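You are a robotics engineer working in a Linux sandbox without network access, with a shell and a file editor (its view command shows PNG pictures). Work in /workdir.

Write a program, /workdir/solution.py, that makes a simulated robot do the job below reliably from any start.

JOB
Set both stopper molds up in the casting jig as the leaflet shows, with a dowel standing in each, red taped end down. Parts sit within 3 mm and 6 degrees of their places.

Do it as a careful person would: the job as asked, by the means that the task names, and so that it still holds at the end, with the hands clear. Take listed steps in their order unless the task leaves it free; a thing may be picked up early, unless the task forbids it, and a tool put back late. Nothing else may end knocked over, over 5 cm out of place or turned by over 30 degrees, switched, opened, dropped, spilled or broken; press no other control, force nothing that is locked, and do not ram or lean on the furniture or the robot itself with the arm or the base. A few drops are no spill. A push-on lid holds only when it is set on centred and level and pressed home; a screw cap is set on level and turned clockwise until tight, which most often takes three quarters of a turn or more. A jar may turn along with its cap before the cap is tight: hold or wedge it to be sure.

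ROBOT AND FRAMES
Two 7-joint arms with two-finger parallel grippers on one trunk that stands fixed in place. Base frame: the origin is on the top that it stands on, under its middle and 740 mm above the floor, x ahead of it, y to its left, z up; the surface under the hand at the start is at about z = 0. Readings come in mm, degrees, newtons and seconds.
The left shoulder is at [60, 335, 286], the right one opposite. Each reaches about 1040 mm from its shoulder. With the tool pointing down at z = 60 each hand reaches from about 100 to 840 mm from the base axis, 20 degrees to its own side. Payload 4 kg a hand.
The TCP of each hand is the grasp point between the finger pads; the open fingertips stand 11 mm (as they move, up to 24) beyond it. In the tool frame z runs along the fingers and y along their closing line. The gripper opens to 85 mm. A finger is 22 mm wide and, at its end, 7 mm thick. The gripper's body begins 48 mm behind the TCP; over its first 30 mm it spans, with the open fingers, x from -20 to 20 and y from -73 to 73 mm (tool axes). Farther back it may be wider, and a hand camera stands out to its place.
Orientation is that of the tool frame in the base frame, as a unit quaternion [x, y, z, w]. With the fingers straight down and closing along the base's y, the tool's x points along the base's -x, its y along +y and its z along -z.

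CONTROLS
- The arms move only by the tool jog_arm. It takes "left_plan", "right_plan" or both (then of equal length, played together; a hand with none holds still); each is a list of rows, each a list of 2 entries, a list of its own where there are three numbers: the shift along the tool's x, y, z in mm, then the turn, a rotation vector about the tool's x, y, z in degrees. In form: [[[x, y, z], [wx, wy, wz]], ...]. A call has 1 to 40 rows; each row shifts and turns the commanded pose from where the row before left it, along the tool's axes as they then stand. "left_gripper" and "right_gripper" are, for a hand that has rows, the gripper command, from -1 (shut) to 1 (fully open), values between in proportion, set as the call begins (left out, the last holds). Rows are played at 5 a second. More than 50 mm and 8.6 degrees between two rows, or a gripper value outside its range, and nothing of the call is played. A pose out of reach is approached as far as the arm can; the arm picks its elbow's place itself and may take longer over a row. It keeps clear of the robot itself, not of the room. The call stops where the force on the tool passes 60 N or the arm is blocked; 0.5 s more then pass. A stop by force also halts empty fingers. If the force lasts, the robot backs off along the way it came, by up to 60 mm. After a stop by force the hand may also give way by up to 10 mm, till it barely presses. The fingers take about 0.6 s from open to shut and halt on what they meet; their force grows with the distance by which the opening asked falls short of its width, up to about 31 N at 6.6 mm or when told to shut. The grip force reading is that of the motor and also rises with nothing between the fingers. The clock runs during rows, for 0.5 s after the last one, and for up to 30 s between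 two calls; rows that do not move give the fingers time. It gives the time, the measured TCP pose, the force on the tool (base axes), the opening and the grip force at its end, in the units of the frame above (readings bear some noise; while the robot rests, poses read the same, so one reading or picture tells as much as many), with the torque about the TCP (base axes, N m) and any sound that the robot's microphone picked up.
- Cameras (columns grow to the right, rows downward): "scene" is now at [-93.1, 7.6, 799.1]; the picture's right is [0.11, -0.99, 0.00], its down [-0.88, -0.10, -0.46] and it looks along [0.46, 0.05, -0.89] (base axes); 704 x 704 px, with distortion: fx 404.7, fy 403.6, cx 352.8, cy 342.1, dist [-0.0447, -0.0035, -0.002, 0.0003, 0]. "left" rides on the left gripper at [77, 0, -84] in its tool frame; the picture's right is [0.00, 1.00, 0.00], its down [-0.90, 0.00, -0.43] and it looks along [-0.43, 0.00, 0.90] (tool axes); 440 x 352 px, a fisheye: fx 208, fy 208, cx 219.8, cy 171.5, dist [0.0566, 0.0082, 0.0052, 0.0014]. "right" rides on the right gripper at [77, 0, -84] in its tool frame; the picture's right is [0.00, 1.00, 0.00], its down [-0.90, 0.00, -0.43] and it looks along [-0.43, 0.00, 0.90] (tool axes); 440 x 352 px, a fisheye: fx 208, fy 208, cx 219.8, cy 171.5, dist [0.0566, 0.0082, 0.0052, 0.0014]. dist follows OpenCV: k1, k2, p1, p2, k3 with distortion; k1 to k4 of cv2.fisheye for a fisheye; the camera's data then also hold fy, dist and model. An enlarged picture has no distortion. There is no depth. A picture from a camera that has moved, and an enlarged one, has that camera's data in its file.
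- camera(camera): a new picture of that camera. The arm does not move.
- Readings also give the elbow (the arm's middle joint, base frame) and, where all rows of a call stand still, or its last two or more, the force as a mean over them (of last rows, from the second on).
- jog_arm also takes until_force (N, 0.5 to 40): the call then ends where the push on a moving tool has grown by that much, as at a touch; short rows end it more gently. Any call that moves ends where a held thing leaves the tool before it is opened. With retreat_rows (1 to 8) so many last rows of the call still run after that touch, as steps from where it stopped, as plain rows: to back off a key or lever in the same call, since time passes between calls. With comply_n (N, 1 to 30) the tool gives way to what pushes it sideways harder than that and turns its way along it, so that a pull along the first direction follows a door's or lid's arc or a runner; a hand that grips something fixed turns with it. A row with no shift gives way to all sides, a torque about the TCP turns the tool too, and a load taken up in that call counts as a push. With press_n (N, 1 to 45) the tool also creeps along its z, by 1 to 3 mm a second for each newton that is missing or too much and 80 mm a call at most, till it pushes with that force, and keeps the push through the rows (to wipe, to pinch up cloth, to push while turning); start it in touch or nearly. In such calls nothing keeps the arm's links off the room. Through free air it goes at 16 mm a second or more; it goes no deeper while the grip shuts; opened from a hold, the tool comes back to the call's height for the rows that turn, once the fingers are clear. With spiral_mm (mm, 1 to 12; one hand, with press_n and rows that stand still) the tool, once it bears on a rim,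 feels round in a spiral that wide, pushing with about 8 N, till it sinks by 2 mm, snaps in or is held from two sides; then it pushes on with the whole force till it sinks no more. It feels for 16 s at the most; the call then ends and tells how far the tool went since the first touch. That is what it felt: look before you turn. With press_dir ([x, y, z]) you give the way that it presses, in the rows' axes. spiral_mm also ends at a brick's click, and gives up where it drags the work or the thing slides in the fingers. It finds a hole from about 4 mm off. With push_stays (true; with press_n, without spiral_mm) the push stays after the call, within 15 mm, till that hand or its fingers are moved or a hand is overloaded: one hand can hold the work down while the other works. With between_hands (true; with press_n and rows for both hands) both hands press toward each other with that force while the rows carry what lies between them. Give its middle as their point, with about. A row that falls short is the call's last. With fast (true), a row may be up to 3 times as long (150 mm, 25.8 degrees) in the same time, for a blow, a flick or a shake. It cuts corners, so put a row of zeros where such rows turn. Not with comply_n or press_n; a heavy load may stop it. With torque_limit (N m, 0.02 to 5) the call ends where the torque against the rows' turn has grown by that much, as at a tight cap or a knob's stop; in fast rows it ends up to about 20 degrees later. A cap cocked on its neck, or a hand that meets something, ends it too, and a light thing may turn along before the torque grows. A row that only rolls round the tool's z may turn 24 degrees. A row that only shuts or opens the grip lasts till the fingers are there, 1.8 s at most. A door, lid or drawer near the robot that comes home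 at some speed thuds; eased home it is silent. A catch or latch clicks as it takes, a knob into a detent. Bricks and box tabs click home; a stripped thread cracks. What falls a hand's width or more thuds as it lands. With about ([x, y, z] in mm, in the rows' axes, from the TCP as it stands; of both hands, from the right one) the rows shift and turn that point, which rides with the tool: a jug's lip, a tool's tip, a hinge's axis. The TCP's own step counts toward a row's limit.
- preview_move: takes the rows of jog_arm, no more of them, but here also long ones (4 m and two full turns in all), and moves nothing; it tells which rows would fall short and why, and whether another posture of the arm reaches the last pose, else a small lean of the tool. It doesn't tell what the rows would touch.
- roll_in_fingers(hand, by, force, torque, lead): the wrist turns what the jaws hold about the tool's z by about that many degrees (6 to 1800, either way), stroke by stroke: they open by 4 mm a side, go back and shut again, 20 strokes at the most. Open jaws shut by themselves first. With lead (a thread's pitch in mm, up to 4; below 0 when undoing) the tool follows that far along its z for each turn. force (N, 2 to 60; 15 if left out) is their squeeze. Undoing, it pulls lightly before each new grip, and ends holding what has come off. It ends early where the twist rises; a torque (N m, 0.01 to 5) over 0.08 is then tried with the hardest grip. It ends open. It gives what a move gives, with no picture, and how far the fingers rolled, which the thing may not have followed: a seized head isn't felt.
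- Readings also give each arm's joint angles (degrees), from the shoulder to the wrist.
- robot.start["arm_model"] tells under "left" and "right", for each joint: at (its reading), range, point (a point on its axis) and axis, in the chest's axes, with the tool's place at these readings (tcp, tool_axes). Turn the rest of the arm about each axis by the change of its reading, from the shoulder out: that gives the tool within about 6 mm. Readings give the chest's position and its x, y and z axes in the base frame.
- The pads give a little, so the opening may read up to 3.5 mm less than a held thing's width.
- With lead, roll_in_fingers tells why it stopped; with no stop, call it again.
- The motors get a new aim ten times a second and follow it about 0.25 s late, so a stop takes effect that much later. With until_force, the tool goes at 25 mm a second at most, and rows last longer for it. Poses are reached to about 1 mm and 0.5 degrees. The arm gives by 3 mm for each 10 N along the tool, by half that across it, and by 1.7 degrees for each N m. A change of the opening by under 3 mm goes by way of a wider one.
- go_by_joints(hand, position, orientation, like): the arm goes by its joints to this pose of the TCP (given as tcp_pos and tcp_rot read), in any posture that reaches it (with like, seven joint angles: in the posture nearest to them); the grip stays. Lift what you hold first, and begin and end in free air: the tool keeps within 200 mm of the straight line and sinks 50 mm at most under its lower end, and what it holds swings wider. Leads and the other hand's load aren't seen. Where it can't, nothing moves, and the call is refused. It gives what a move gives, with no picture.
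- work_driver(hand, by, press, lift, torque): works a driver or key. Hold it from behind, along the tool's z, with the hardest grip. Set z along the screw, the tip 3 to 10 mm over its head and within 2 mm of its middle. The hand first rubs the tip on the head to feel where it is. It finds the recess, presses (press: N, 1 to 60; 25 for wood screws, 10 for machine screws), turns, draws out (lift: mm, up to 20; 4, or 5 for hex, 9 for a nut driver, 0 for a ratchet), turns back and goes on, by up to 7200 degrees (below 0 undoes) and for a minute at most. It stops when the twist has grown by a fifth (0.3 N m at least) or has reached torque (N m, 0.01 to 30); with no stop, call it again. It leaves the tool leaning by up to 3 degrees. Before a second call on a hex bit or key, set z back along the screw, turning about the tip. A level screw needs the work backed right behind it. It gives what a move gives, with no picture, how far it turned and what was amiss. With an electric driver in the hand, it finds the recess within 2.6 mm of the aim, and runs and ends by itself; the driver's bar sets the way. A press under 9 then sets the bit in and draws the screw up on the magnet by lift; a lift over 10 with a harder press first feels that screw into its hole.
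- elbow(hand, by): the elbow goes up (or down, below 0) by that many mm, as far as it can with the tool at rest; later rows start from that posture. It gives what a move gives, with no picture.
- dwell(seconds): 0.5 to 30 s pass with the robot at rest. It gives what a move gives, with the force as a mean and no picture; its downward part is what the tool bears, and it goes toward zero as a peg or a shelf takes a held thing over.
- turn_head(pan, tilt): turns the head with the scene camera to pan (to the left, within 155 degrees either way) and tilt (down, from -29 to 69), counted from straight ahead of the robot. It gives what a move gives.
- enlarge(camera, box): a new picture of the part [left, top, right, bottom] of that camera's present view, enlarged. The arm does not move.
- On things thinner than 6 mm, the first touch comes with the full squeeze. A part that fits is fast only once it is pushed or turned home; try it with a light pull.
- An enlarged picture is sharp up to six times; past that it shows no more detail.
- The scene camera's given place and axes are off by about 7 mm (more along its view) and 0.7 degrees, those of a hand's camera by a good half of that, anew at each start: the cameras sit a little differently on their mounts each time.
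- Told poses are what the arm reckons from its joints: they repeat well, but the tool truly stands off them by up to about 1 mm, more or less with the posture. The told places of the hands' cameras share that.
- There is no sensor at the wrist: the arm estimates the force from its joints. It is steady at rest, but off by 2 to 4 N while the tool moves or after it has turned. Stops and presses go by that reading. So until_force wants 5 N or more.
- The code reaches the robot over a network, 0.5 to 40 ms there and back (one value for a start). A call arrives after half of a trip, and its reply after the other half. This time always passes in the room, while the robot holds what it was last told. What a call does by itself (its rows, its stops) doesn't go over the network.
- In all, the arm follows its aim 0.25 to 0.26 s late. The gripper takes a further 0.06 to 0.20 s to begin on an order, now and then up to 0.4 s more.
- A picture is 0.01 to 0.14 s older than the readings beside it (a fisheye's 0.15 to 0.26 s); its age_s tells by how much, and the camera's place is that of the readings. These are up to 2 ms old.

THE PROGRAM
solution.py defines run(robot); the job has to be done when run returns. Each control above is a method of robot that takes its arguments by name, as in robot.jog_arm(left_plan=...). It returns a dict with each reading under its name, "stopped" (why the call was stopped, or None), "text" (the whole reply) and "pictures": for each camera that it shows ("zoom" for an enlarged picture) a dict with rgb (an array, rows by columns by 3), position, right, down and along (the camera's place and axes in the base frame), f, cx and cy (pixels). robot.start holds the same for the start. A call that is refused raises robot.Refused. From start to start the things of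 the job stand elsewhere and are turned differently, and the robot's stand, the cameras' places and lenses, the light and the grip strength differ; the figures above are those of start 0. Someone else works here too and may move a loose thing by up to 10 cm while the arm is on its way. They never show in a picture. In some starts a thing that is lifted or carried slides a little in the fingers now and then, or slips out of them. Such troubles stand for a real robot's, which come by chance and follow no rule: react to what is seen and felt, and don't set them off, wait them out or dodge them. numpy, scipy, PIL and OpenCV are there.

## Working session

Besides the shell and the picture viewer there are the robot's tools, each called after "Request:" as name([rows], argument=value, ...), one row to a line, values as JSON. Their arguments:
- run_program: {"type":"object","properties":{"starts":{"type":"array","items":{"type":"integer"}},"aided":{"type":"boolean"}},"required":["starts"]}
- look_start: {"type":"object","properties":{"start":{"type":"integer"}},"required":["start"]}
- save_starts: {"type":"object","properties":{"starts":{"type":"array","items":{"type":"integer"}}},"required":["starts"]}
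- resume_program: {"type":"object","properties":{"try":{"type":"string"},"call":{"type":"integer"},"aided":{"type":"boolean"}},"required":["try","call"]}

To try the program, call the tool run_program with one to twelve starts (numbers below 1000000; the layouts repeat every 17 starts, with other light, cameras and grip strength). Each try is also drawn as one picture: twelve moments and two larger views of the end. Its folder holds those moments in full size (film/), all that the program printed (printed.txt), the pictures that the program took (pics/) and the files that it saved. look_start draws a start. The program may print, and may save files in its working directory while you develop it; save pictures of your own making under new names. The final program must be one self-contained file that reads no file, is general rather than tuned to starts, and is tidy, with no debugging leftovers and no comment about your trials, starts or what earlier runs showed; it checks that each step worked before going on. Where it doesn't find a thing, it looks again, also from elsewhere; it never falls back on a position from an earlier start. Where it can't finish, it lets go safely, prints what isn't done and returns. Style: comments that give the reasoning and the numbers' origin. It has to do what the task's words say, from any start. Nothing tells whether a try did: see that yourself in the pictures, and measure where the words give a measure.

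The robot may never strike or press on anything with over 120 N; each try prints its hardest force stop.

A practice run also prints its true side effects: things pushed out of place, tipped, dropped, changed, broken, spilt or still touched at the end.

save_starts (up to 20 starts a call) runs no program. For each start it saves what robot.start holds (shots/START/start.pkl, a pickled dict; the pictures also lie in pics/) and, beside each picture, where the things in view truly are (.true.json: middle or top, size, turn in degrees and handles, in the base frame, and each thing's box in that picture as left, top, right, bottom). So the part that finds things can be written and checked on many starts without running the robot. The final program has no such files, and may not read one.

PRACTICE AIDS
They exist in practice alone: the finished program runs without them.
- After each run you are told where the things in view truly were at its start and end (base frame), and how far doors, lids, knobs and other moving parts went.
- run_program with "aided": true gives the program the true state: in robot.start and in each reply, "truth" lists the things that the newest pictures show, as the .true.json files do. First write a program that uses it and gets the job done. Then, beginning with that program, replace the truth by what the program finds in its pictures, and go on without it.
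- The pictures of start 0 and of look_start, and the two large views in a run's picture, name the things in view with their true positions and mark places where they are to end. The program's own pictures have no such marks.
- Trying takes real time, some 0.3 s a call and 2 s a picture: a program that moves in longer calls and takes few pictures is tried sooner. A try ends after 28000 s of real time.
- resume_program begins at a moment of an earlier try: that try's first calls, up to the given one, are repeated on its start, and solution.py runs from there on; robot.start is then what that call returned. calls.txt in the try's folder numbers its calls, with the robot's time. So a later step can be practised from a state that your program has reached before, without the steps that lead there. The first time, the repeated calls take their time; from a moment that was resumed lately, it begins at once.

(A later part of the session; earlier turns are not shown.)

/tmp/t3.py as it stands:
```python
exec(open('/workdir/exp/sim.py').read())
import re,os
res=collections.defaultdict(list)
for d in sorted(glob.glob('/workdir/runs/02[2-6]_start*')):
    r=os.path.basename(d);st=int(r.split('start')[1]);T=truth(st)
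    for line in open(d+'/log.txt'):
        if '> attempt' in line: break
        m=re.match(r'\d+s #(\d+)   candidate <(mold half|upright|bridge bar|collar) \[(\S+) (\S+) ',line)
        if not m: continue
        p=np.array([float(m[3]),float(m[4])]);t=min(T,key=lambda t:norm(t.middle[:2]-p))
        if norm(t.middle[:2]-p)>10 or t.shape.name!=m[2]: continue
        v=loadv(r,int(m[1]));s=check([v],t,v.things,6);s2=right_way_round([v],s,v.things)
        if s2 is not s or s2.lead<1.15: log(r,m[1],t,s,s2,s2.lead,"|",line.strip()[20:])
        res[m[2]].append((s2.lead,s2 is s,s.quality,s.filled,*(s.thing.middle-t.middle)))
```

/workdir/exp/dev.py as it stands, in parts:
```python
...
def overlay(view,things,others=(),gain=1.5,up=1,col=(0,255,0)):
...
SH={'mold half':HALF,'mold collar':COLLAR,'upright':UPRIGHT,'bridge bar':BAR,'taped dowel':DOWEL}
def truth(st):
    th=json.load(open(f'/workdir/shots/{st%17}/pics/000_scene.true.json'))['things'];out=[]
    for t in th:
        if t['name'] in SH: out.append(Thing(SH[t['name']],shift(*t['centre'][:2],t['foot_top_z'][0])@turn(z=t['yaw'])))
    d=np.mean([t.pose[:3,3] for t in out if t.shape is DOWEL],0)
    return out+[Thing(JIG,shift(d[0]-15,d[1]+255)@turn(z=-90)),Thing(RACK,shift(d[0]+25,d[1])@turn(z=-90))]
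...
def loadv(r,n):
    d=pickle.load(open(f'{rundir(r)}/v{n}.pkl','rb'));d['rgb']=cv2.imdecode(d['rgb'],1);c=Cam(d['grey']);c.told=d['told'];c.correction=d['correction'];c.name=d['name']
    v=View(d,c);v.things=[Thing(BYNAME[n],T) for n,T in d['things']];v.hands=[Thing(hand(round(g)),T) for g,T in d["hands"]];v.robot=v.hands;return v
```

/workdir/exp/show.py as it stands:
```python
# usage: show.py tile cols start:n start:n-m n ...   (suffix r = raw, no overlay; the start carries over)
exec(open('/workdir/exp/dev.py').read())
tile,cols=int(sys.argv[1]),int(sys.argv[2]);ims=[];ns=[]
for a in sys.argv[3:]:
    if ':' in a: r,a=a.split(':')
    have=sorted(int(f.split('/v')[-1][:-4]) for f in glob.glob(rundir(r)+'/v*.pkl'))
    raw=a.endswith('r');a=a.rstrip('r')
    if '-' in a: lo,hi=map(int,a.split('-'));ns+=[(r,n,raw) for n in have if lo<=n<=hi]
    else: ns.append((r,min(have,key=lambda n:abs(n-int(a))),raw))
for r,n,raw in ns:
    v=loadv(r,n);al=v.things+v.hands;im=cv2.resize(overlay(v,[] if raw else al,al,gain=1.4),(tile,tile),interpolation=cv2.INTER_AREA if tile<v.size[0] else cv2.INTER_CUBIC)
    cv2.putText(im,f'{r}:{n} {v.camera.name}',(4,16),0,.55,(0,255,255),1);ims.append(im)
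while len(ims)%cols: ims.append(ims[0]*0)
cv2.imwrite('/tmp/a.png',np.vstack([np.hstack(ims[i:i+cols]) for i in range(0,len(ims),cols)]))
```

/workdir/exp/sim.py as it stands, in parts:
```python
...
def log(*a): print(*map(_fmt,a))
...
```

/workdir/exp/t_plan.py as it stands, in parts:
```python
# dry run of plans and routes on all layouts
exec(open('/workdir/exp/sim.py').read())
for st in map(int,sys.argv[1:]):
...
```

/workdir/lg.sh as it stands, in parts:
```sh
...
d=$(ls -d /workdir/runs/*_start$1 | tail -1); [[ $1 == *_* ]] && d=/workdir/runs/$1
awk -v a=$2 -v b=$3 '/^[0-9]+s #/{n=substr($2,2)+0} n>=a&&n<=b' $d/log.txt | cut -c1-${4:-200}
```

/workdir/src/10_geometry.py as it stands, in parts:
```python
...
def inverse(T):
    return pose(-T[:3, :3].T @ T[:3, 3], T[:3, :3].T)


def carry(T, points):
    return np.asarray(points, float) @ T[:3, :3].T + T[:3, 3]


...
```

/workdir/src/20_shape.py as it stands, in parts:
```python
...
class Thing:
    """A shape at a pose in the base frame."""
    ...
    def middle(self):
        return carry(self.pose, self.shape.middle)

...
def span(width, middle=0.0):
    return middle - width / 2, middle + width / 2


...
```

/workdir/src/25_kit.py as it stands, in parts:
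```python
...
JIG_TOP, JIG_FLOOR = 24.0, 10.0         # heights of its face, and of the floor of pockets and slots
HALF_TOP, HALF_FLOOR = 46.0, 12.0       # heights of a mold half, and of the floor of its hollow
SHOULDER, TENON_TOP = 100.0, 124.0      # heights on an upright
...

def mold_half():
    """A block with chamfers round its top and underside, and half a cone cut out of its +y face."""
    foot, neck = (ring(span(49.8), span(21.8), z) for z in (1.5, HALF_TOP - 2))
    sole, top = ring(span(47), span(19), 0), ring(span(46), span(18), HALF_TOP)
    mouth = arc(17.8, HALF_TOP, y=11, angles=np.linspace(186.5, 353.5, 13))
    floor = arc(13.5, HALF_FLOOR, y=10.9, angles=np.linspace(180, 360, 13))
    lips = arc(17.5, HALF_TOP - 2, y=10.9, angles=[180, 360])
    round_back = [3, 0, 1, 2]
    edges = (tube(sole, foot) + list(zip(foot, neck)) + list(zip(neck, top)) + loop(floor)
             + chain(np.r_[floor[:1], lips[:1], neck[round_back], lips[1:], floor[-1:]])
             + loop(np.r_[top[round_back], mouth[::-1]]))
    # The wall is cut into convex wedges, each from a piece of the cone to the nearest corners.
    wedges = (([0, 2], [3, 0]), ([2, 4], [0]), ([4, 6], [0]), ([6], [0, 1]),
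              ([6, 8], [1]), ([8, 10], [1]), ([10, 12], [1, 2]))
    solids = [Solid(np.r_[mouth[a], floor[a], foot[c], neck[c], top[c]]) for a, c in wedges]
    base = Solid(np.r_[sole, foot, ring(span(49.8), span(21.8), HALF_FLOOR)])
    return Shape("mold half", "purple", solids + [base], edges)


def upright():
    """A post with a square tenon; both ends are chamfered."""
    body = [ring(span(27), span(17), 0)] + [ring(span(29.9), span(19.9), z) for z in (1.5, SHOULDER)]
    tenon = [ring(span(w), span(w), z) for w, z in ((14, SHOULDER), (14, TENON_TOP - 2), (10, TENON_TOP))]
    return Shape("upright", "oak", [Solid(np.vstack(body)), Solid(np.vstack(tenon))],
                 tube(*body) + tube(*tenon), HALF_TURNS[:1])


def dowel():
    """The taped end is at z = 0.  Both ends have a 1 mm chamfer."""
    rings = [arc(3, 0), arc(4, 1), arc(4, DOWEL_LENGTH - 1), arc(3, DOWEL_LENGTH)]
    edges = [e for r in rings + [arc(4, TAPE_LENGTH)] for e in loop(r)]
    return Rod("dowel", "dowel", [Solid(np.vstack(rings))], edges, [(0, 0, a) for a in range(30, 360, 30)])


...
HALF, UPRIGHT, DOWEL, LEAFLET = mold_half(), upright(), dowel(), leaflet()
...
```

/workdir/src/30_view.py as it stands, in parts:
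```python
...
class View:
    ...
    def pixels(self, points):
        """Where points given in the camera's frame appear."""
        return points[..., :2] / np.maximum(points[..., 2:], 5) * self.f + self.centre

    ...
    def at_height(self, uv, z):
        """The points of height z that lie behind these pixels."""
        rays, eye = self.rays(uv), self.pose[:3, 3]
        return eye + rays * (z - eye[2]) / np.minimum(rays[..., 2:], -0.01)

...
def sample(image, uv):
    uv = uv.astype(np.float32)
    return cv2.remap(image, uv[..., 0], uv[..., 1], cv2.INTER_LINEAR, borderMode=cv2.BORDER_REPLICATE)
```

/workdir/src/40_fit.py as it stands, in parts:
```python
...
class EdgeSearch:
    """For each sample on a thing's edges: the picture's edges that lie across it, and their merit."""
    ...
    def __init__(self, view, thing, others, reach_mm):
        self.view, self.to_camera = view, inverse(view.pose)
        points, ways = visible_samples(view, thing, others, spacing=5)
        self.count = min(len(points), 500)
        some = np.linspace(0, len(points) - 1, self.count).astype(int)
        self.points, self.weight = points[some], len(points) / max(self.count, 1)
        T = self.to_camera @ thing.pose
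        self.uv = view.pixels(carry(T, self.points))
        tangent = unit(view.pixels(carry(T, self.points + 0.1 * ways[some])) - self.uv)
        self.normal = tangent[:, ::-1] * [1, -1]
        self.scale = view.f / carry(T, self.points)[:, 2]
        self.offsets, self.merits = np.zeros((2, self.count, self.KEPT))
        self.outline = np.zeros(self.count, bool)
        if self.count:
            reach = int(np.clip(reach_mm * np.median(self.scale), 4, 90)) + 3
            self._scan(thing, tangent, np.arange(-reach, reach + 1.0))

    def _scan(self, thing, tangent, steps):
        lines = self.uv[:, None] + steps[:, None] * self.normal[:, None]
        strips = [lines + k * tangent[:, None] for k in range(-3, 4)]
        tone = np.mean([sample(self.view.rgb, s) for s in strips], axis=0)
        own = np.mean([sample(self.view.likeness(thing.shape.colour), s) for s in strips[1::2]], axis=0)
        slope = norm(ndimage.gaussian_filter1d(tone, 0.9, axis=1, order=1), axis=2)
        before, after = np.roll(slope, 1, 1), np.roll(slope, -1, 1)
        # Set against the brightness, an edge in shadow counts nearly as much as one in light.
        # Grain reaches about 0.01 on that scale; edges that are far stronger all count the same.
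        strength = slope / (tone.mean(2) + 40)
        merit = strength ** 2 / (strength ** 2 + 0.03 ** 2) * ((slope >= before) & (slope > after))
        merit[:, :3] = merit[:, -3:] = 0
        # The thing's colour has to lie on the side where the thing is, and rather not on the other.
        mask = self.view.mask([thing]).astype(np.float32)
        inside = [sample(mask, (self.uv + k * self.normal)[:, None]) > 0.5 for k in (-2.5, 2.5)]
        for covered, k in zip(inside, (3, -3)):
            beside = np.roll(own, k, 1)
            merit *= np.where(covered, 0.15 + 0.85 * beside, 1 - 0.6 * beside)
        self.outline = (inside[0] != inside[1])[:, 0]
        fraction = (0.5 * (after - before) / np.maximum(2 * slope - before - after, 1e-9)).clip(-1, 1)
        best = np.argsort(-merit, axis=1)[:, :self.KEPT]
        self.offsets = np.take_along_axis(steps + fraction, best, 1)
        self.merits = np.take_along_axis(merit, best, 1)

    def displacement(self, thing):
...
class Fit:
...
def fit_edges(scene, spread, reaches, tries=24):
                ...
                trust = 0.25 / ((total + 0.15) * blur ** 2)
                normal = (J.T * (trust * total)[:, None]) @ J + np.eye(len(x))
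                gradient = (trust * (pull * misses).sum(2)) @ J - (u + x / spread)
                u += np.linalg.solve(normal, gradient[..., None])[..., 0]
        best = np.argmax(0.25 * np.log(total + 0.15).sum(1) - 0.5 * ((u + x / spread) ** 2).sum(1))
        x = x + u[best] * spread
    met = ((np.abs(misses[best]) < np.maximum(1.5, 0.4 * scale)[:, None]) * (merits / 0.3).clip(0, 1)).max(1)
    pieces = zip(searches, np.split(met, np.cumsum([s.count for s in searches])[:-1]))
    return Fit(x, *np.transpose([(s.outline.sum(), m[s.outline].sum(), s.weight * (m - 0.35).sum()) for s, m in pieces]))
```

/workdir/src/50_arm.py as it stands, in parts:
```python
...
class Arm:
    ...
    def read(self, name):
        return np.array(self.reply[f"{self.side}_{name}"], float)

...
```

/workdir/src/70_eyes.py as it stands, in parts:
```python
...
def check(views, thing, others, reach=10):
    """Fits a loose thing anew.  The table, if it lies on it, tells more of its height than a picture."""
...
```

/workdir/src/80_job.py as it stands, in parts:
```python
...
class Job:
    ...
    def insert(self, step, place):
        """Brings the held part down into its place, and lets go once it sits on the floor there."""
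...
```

View /tmp/a.png

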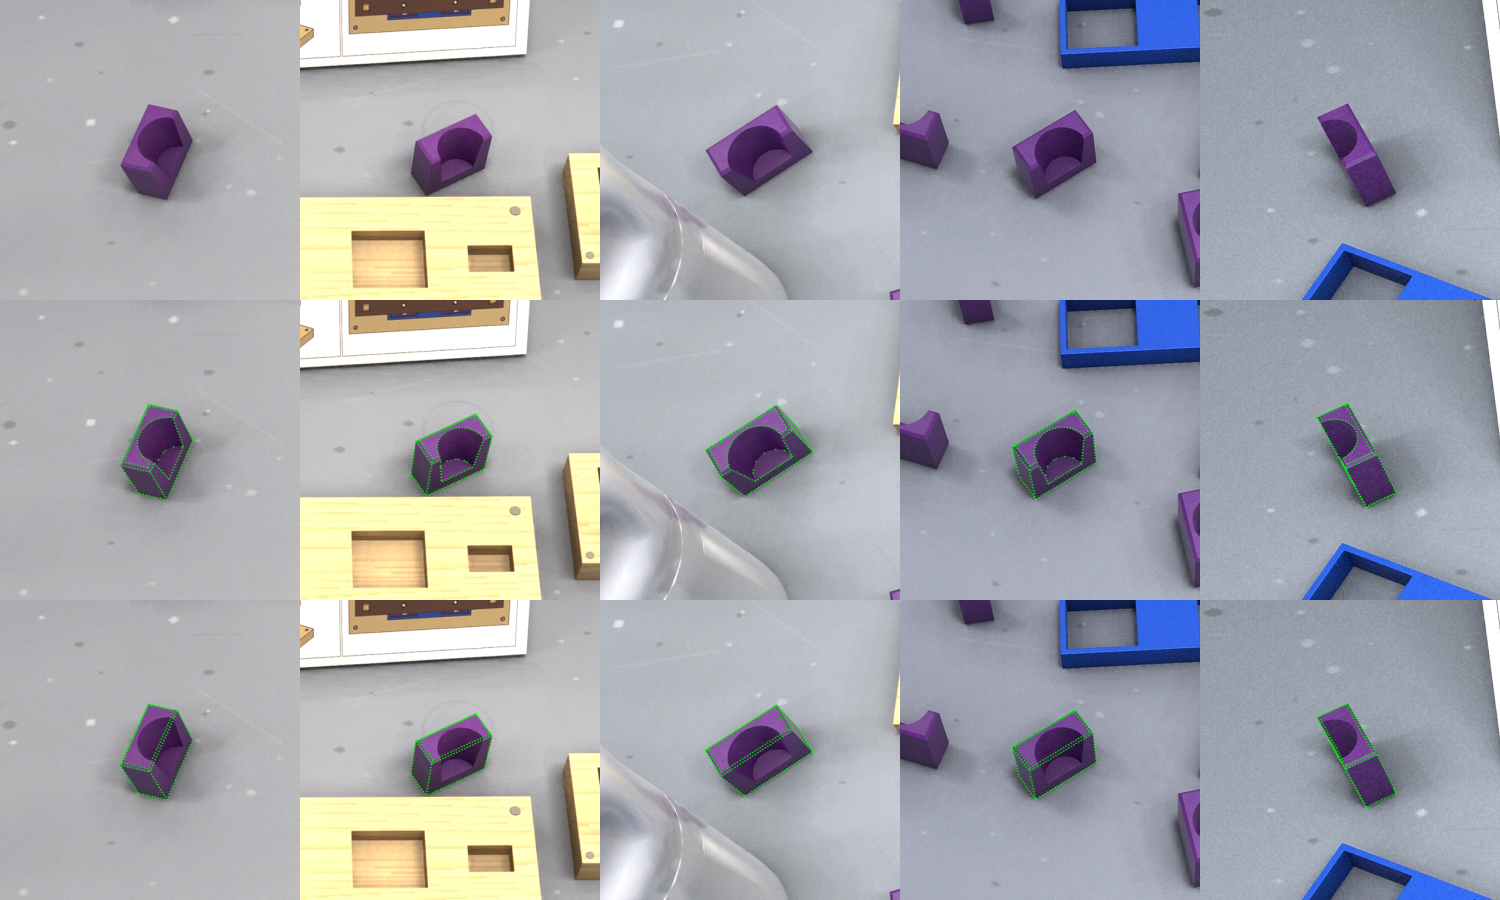

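```bash
cd /workdir && cat > /tmp/t5.py <<'EOF'
exec(open('/workdir/exp/sim.py').read())
import re,os,inspect
src=open('/workdir/src/25_kit.py').read()
mh=src[src.index('def mold_half'):src.index('def upright')];up=src[src.index('def upright'):src.index('def dowel')]
cases=[]
for d in sorted(glob.glob('/workdir/runs/02[2-6]_start*')):
    r=os.path.basename(d);st=int(r.split('start')[1]);T=truth(st)
    for line in open(d+'/log.txt'):
        if '> attempt' in line: break
        m=re.match(r'\d+s #(\d+)   candidate <(mold half|upright) \[(\S+) (\S+) ',line)
        if not m: continue
        p=np.array([float(m[3]),float(m[4])]);t=min(T,key=lambda t:norm(t.middle[:2]-p))
        if norm(t.middle[:2]-p)>10 or t.shape.name!=m[2]: continue
        cases.append((r,int(m[1]),t))
pickle.dump([(r,n,t.shape.name,t.pose) for r,n,t in cases],open('/tmp/cases.pkl','wb'))
res=collections.defaultdict(list)
shapes={}
for c in (0.5,1.5,2,2.5,3,3.5,4):
    exec(mh.replace('(1.5, HALF',f'({c}, HALF').replace('span(47), span(19)',f'span(50-2*{c}), span(22-2*{c})'));exec(up.replace('(1.5, SH',f'({c}, SH').replace('span(27), span(17)',f'span(30-2*{c}), span(20-2*{c})'))
    shapes[c]={'mold half':mold_half(),'upright':upright()}
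for r,n,t in cases[::2]:
    v=loadv(r,n)
    for c in shapes:
        s=check([v],Thing(shapes[c][t.shape.name],t.pose),v.things,6)
        res[t.shape.name,c].append((s.quality,s.evidence,*(s.thing.middle-t.middle)))
for k in sorted(res): print(k,len(res[k]),np.mean(res[k],0),np.min(res[k],0)[0].round(2))
EOF
python /tmp/t5.py
```

```text
('mold half', 0.5) 36 [  0.94 135.26  -0.06   0.31   0.24] 0.82
('mold half', 1.5) 36 [  0.93 128.3   -0.22   0.23   0.4 ] 0.84
('mold half', 2) 36 [  0.92 127.16  -0.28   0.2    0.47] 0.81
('mold half', 2.5) 36 [  0.9  125.37  -0.26   0.21   0.46] 0.75
('mold half', 3) 36 [  0.87 122.46  -0.21   0.22   0.42] 0.69
('mold half', 3.5) 36 [  0.84 119.4   -0.12   0.25   0.33] 0.65
('mold half', 4) 36 [  0.81 116.11  -0.09   0.28   0.29] 0.59
('upright', 0.5) 17 [  0.97 140.97  -0.32   0.21   0.27] 0.91
('upright', 1.5) 17 [  0.98 138.87  -0.54   0.27   0.37] 0.9
('upright', 2) 17 [  0.97 137.67  -0.64   0.31   0.41] 0.87
('upright', 2.5) 17 [  0.96 136.43  -0.69   0.33   0.43] 0.84
('upright', 3) 17 [  0.95 134.76  -0.64   0.33   0.4 ] 0.82
('upright', 3.5) 17 [  0.94 133.39  -0.66   0.34   0.42] 0.82
('upright', 4) 17 [  0.92 131.88  -0.58   0.3    0.37] 0.76
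```

```bash
cd /workdir && cat > /tmp/t4.py <<'EOF'
exec(open('/workdir/exp/sim.py').read())
ims=[]
for r,n in (('023_start16',58),('023_start16',59),('023_start22',55)):
    v=loadv(r,n);T=truth(int(r.split('start')[1]))
    c=v.at_height(v.size/2,23);t=min([t for t in T if t.shape is HALF],key=lambda t:norm(t.middle-c))
    s=check([v],t,v.things,6)
    e=EdgeSearch(v,s.thing,v.things,0.6)
    met=((np.abs(e.offsets)<np.maximum(1.5,.4*e.scale)[:,None])*(e.merits/.3).clip(0,1)).max(1)
    im=overlay(v,[],gain=1.8,up=3);raw=im.copy()
    for uv,m,o in zip(e.uv,met,e.outline): cv2.circle(im,tuple(((uv+.5)*3-.5).round().astype(int)),2 if o else 1,(0,int(255*m),int(255*(1-m))),-1)
    c=(v.pixels(carry(inverse(v.pose),s.thing.middle))*3).astype(int)
    ims.append(np.vstack([x[c[1]-260:c[1]+260,c[0]-280:c[0]+280] for x in (raw,im)]))
    print(v.size,e.scale.mean())
cv2.imwrite('/tmp/a.png',np.hstack(ims))
EOF
python /tmp/t4.py
```

```text
[704 704] 2.4043255377546786
[704 704] 2.343679652434994
[704 704] 2.6037974201438954
```

View /tmp/a.png

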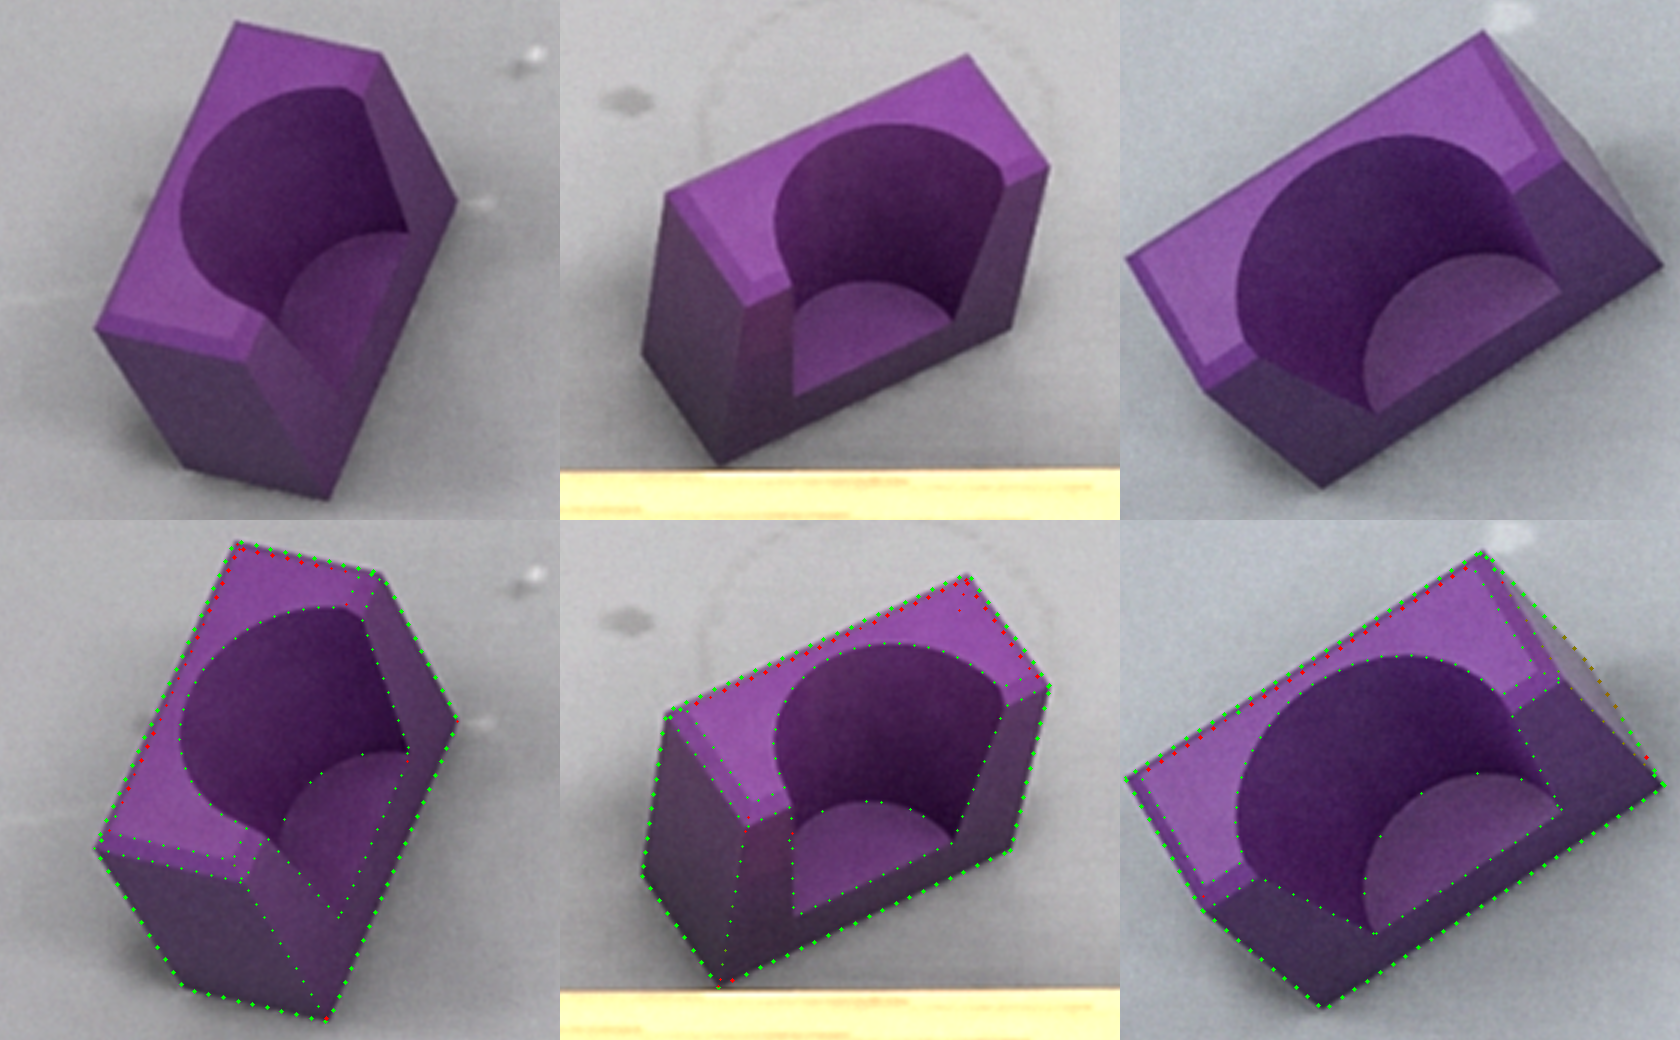

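```bash
cd /workdir && cat > /tmp/e.py <<'EOF'
import sys; sys.path.insert(0,'/workdir'); from sub import *
f='src/40_fit.py'
sub(f,'''        self.outline = np.zeros(self.count, bool)
''','''        self.outline, self.distinct = np.zeros((2, self.count), bool)
''')
sub(f,'''        # The thing's colour has to lie on the side where the thing is, and rather not on the other.
        mask = self.view.mask([thing]).astype(np.float32)
        inside = [sample(mask, (self.uv + k * self.normal)[:, None]) > 0.5 for k in (-2.5, 2.5)]
        for covered, k in zip(inside, (3, -3)):
            beside = np.roll(own, k, 1)
            merit *= np.where(covered, 0.15 + 0.85 * beside, 1 - 0.6 * beside)
        self.outline = (inside[0] != inside[1])[:, 0]
''','''        mask = self.view.mask([thing]).astype(np.float32)
        inside = sample(mask, self.uv + np.multiply.outer([-1.5, 1.5, -3.5, 3.5], self.normal)) > 0.5
        self.outline = inside[0] != inside[1]
        # An edge just within the outline, as that of a chamfer, is lost in the outline's blur.
        self.distinct = self.outline | inside.all(0)
        merit *= self.distinct[:, None]
        # The thing's colour has to lie on the side where the thing is, and rather not on the other.
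        for covered, k in zip(inside, (3, -3)):
            beside = np.roll(own, k, 1)
            merit *= np.where(covered[:, None], 0.15 + 0.85 * beside, 1 - 0.6 * beside)
''')
sub(f,'''    return Fit(x, *np.transpose([(s.outline.sum(), m[s.outline].sum(), s.weight * (m - 0.35).sum()) for s, m in pieces]))''',
'''    return Fit(x, *np.transpose([(s.outline.sum(), m[s.outline].sum(), s.weight * (m[s.distinct] - 0.35).sum())
                                 for s, m in pieces]))''')
EOF
python /tmp/e.py; cat >> /tmp/t3.py <<'EOF'
for k in res: a=np.array(res[k],float).clip(-9,9); print(k,len(a),a.mean(0),a.std(0)[-3:],a.min(0)[:4])
EOF
python /tmp/t3.py; python /tmp/t5.py; cat /tmp/plan.txt
```

```text
023_start25 55 <mold half [412.0 158.0 23.0] yaw 104.0 up [0 0 1]> <mold half [411.7 157.7 23.4] yaw 103.6 up [0 0 1]> q0.96 f1.00 e126 <mold half [411.7 157.7 23.4] yaw 103.6 up [0 0 1]> q0.96 f1.00 e126 1.15 | <mold half [412.1 157.8 23.2] yaw 103.5 up [0 -0 1]> q1.00 f1.00 e141
025_start1 51 <mold half [379.0 146.0 23.0] yaw 118.0 up [0 0 1]> <mold half [378.2 146.5 23.3] yaw 118.5 up [0 0 1]> q0.97 f1.00 e109 <mold half [378.2 146.5 23.3] yaw 118.5 up [0 0 1]> q0.97 f1.00 e109 1.11 | <mold half [378.7 146.6 23.1] yaw 118.6 up [-0 -0 1]> q0.99 f1.00 e126
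026_start2 52 <mold half [453.0 256.0 23.0] yaw 113.0 up [0 0 1]> <mold half [451.6 255.9 23.3] yaw 113.2 up [-0 0 1]> q0.83 f1.00 e121 <mold half [451.6 255.9 23.3] yaw 113.2 up [-0 0 1]> q0.83 f1.00 e121 1.13 | <mold half [451.7 256.0 23.3] yaw 113.3 up [-0 0 1]> q0.98 f1.00 e141
026_start3 52 <mold half [489.0 331.0 23.0] yaw 32.0 up [0 0 1]> <mold half [488.0 330.1 23.1] yaw 31.4 up [-0 -0 1]> q0.89 f1.00 e136 <mold half [488.0 330.1 23.1] yaw 31.4 up [-0 -0 1]> q0.89 f1.00 e136 1.06 | <mold half [488.1 330.1 23.0] yaw 31.4 up [-0 -0 1]> q0.98 f1.00 e149
collar 17 [ 9.    1.    0.98  0.98  0.13  0.42 -0.59] [1.15 0.59 0.26] [9.   1.   0.78 0.81]
mold half 71 [ 2.16  1.    0.95  0.97 -0.27  0.2   0.38] [0.75 0.53 0.13] [1.06 1.   0.83 0.84]
bridge bar 17 [ 8.59  1.    0.99  1.   -0.23  0.25  0.68] [0.52 0.49 0.41] [2.08 1.   0.97 0.99]
upright 34 [ 6.64  1.    0.98  1.   -0.56  0.13  0.36] [1.01 0.58 0.15] [2.6  1.   0.93 0.99]
('mold half', 0.5) 36 [  0.96 127.81  -0.06   0.32   0.2 ] 0.81
('mold half', 1.5) 36 [  0.95 122.11  -0.22   0.23   0.36] 0.83
('mold half', 2) 36 [  0.95 121.98  -0.29   0.2    0.44] 0.81
('mold half', 2.5) 36 [  0.91 118.96  -0.27   0.2    0.43] 0.8
('mold half', 3) 36 [  0.89 115.71  -0.22   0.22   0.39] 0.71
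('mold half', 3.5) 36 [  0.84 111.31  -0.12   0.25   0.29] 0.61
('mold half', 4) 36 [  0.82 109.13  -0.09   0.27   0.25] 0.67
('upright', 0.5) 17 [  0.98 136.38  -0.31   0.2    0.24] 0.94
('upright', 1.5) 17 [  0.99 134.86  -0.52   0.27   0.34] 0.94
('upright', 2) 17 [  0.98 133.42  -0.63   0.3    0.38] 0.91
('upright', 2.5) 17 [  0.97 132.53  -0.67   0.33   0.4 ] 0.88
('upright', 3) 17 [  0.96 130.71  -0.63   0.33   0.38] 0.85
('upright', 3.5) 17 [  0.95 129.27  -0.65   0.34   0.39] 0.85
('upright', 4) 17 [  0.93 127.72  -0.57   0.3    0.35] 0.78
0 l4 r1 r2 l2 l1 l1 r3 r0 r0 r0 5s
1 r3 l1 l2 l2 l1 l0 r1 r0 r1 r1 4s
2 l4 r6(w22 0/0) l2 l2 l1 l1 r4 r3 r0 r0 5s
3 l6(w50 15/15) l3 l1 r3 l2 l0 r1 r0 r0 r0 4s
4 l4 r2 r1 l2 l1 r1 l3 l0 r1 r0 5s
5 l9(w50 30/30) r5(w22 0/0) r3 r*6(w22 0/0) r3 l2 r1 r0 r0 r1 r1 17s
6 r4 r3 r1 r2 l2 r1 l3 l0 r1 r0 5s
7 l2 r1 l2 r2 l2 l1 r1 l1 r1 r0 4s
8 r9(w50 30/30) r6(w50 15/15) l2 l4 l4 l0 l11(w20 30/30) l0 r1 r1 10s
9 r8(w22 15/15) l1 l1 r2 r3 r0 r0 l1 l1 r1 5s
10 l4 r4 r2 r3 l2 l0 r1 r2 r0 r0 8s
11 l2 l2 l1 l1 r11(w54 15/15) l1 l0 l0 l1 r1 8s
```

```bash
cd /workdir && grep -h "look_at.*mold half" runs/026_start*/log.txt runs/022_start*/log.txt -H | grep -v " 1\]> q" | cut -c1-150 | head -20; grep -H "look_at.*upright" runs/026_start*/log.txt runs/02[2-5]_start*/log.txt | grep -v " 1\]> q" | cut -c1-150 | head
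```

```text
runs/026_start14/log.txt:320s #180 look_at -> <mold half [224.5 266.2 25.8] yaw 46.2 up [1 0 0.01]> q0.84 f0.99 e202 (0.4)
runs/026_start14/log.txt:325s #183 look_at -> <mold half [223.6 268.0 25.8] yaw 72.1 up [1 -0 0]> q0.90 f0.94 e223 (0.4)
runs/026_start14/log.txt:355s #200 look_at -> <mold half [359.5 172.7 12.3] yaw 92.9 up [0 1 0]> q0.81 f1.00 e229 (0.4)
runs/026_start14/log.txt:360s #203 look_at -> <mold half [359.2 172.6 12.29] yaw 92.8 up [0 1 0]> q0.80 f1.00 e193 (0.3)
runs/026_start14/log.txt:484s #277 look_at -> <mold half [226.4 266.5 26.3] yaw -126.5 up [1 -0 0.01]> q0.95 f0.98 e134 (0.3)
runs/026_start14/log.txt:531s #304 look_at -> <mold half [227.8 268.2 25.2] yaw 52.2 up [1 0 -0.01]> q0.99 f1.00 e129 (0.3)
runs/026_start14/log.txt:589s #334 look_at -> <mold half [224.4 267.3 26.7] yaw 49.4 up [1 0 0.01]> q0.86 f0.99 e171 (0.4)
runs/026_start14/log.txt:594s #337 look_at -> <mold half [225.3 272.2 23.4] yaw -120.6 up [0.03 0 -1]> q0.94 f1.00 e161 (0.3)
runs/026_start14/log.txt:641s #365 look_at -> <mold half [226.4 266.7 26.1] yaw -120.4 up [1 -0 0.01]> q0.94 f0.98 e130 (0.3)
runs/026_start14/log.txt:682s #392 look_at -> <mold half [227.7 269.2 26.0] yaw -123.9 up [-1 -0 -0.01]> q0.99 f1.00 e127 (0.3)
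runs/026_start14/log.txt:727s #419 look_at -> <mold half [225.1 265.0 26.9] yaw 43.8 up [-1 0 -0.01]> q0.85 f0.99 e139 (0.4)
runs/026_start14/log.txt:785s #450 look_at -> <mold half [226.8 267.2 26.0] yaw -112.8 up [1 -0 0]> q0.84 f1.00 e158 (0.3)
runs/026_start14/log.txt:831s #477 look_at -> <mold half [227.3 265.2 28.4] yaw -129.9 up [-0.12 0.07 0.99]> q0.79 f0.99 e151 (0.3)
runs/026_start14/log.txt:888s #508 look_at -> <mold half [226.6 267.1 26.1] yaw 142.2 up [1 -0 -0]> q0.94 f0.99 e123 (0.4)
runs/026_start14/log.txt:893s #511 look_at -> <mold half [226.4 266.7 25.9] yaw 119.1 up [1 -0 0]> q0.94 f1.00 e123 (0.3)
runs/026_start14/log.txt:967s #550 look_at -> <mold half [281.3 305.2 24.8] yaw 144.7 up [-1 0 0]> q0.91 f0.99 e136 (0.3)
runs/026_start14/log.txt:1022s #580 look_at -> <mold half [279.2 305.7 25.9] yaw 146.1 up [1 0 -0]> q0.97 f1.00 e119 (0.3)
runs/026_start14/log.txt:1027s #583 look_at -> <mold half [279.0 306.3 25.9] yaw -162.9 up [1 0 -0]> q0.99 f1.00 e107 (0.3)
runs/026_start16/log.txt:356s #228 look_at -> <mold half [148.6 304.1 11.81] yaw 109.5 up [-0 1 0]> q0.80 f1.00 e248 (0.3)
runs/026_start16/log.txt:361s #231 look_at -> <mold half [148.5 304.1 11.59] yaw 109.5 up [0 1 0.01]> q0.85 f1.00 e239 (0.3)
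runs/026_start16/log.txt:658s #430 look_at -> <upright [146.8 -10.83 10.88] yaw -63.2 up [0 1 -0]> q0.85 f1.00 e111 (0.2)
runs/026_start16/log.txt:663s #433 look_at -> <upright [146.6 -10.8 10.82] yaw -63.3 up [-0 1 -0]> q0.84 f1.00 e114 (0.2)
runs/026_start16/log.txt:701s #462 look_at -> <upright [421.9 208.6 10.15] yaw -134.7 up [-0 1 0.01]> q0.98 f1.00 e169 (0.2)
runs/026_start16/log.txt:706s #465 look_at -> <upright [422.3 208.6 10.25] yaw -134.8 up [-0 1 0]> q0.99 f1.00 e181 (0.2)
runs/026_start16/log.txt:728s #487 look_at -> <upright [429.0 221.1 10.11] yaw -134.9 up [-0 1 -0]> q0.98 f1.00 e123 (0.1)
runs/026_start16/log.txt:733s #490 look_at -> <upright [428.7 221.3 10.18] yaw -134.9 up [-0 1 -0]> q0.96 f1.00 e117 (0.1)
runs/022_start8/log.txt:622s #410 look_at -> <upright [424.8 440.8 9.91] yaw -44.4 up [-0 1 0.01]> q0.97 f1.00 e148 (0.1)
runs/022_start8/log.txt:626s #413 look_at -> <upright [424.6 440.9 11.28] yaw -44.4 up [-0 1 -0]> q0.92 f1.00 e106 (0.1)
```

```bash
cd /workdir && python exp/show.py 440 4 026_start14:180r 183r 200r 277r 304r 337r 508r 583r 026_start16:228r 430r 462r 487r
```

```text
(no output)
```

View /tmp/a.png

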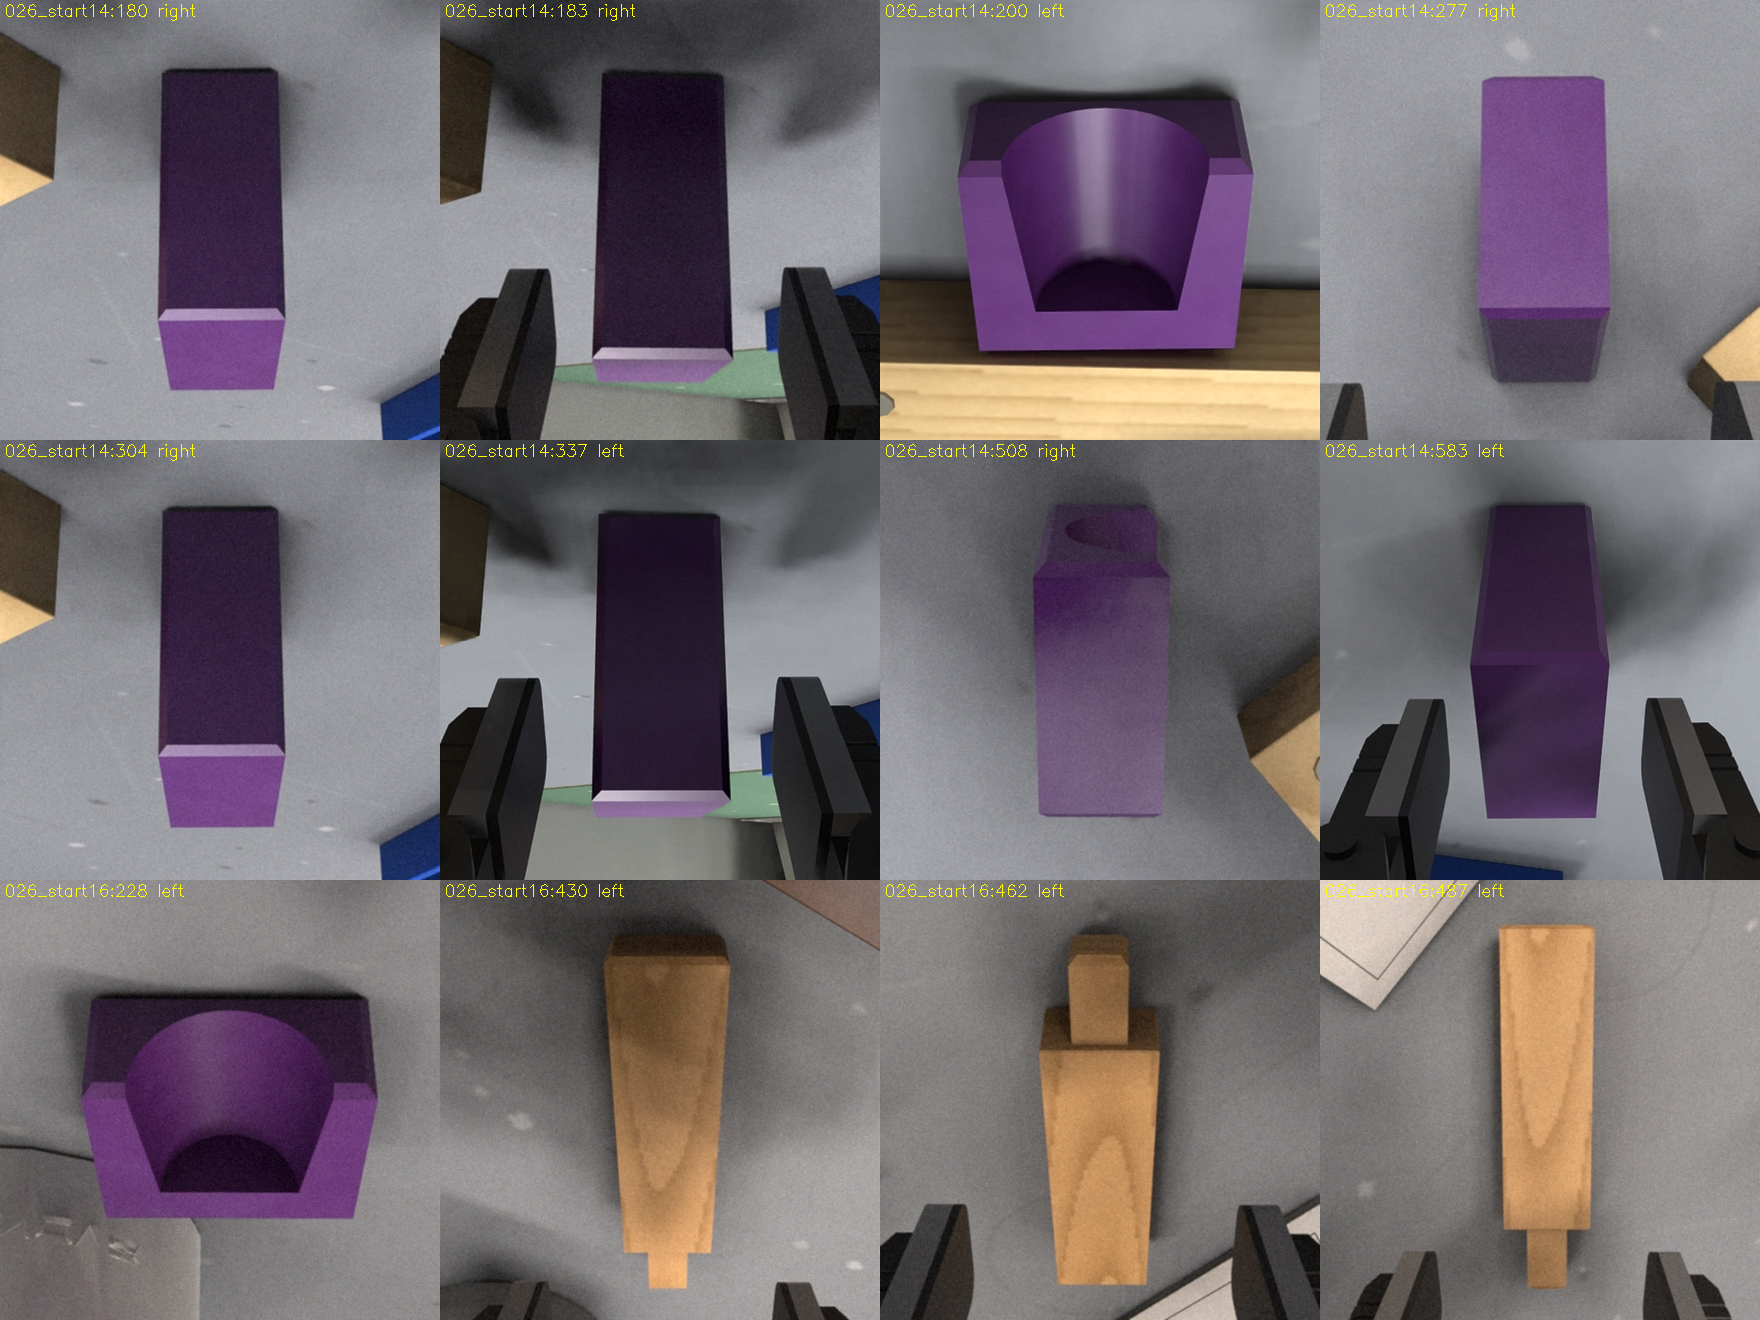

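```bash
cd /workdir && sed -i "s/for r,n in .*/for r,n in (('026_start2',52),('026_start3',52),('025_start1',51)):/" /tmp/t4.py && python /tmp/t4.py; tail -5 /tmp/plan.txt
```

```text
[704 704] 2.545124396259463
[704 704] 2.5267741083741226
[704 704] 2.3650607944801445
10 l4 r4 r2 r3 l2 l0 r1 r2 r0 r0 8s
11 l2 l2 l1 l1 r11(w54 15/15) l1 l0 l0 l1 r1 8s
12 r4 l1 l1 l1 l1 l0 l2 l8(w32 0/0) l1 r1 4s
13 r3 r2 l2 r3 l2 l0 r1 r2 r0 r0 4s
14 r4 l1 l1 l1 l5(w54 15/15) l1 l2 l2 l1 r1 5s
```

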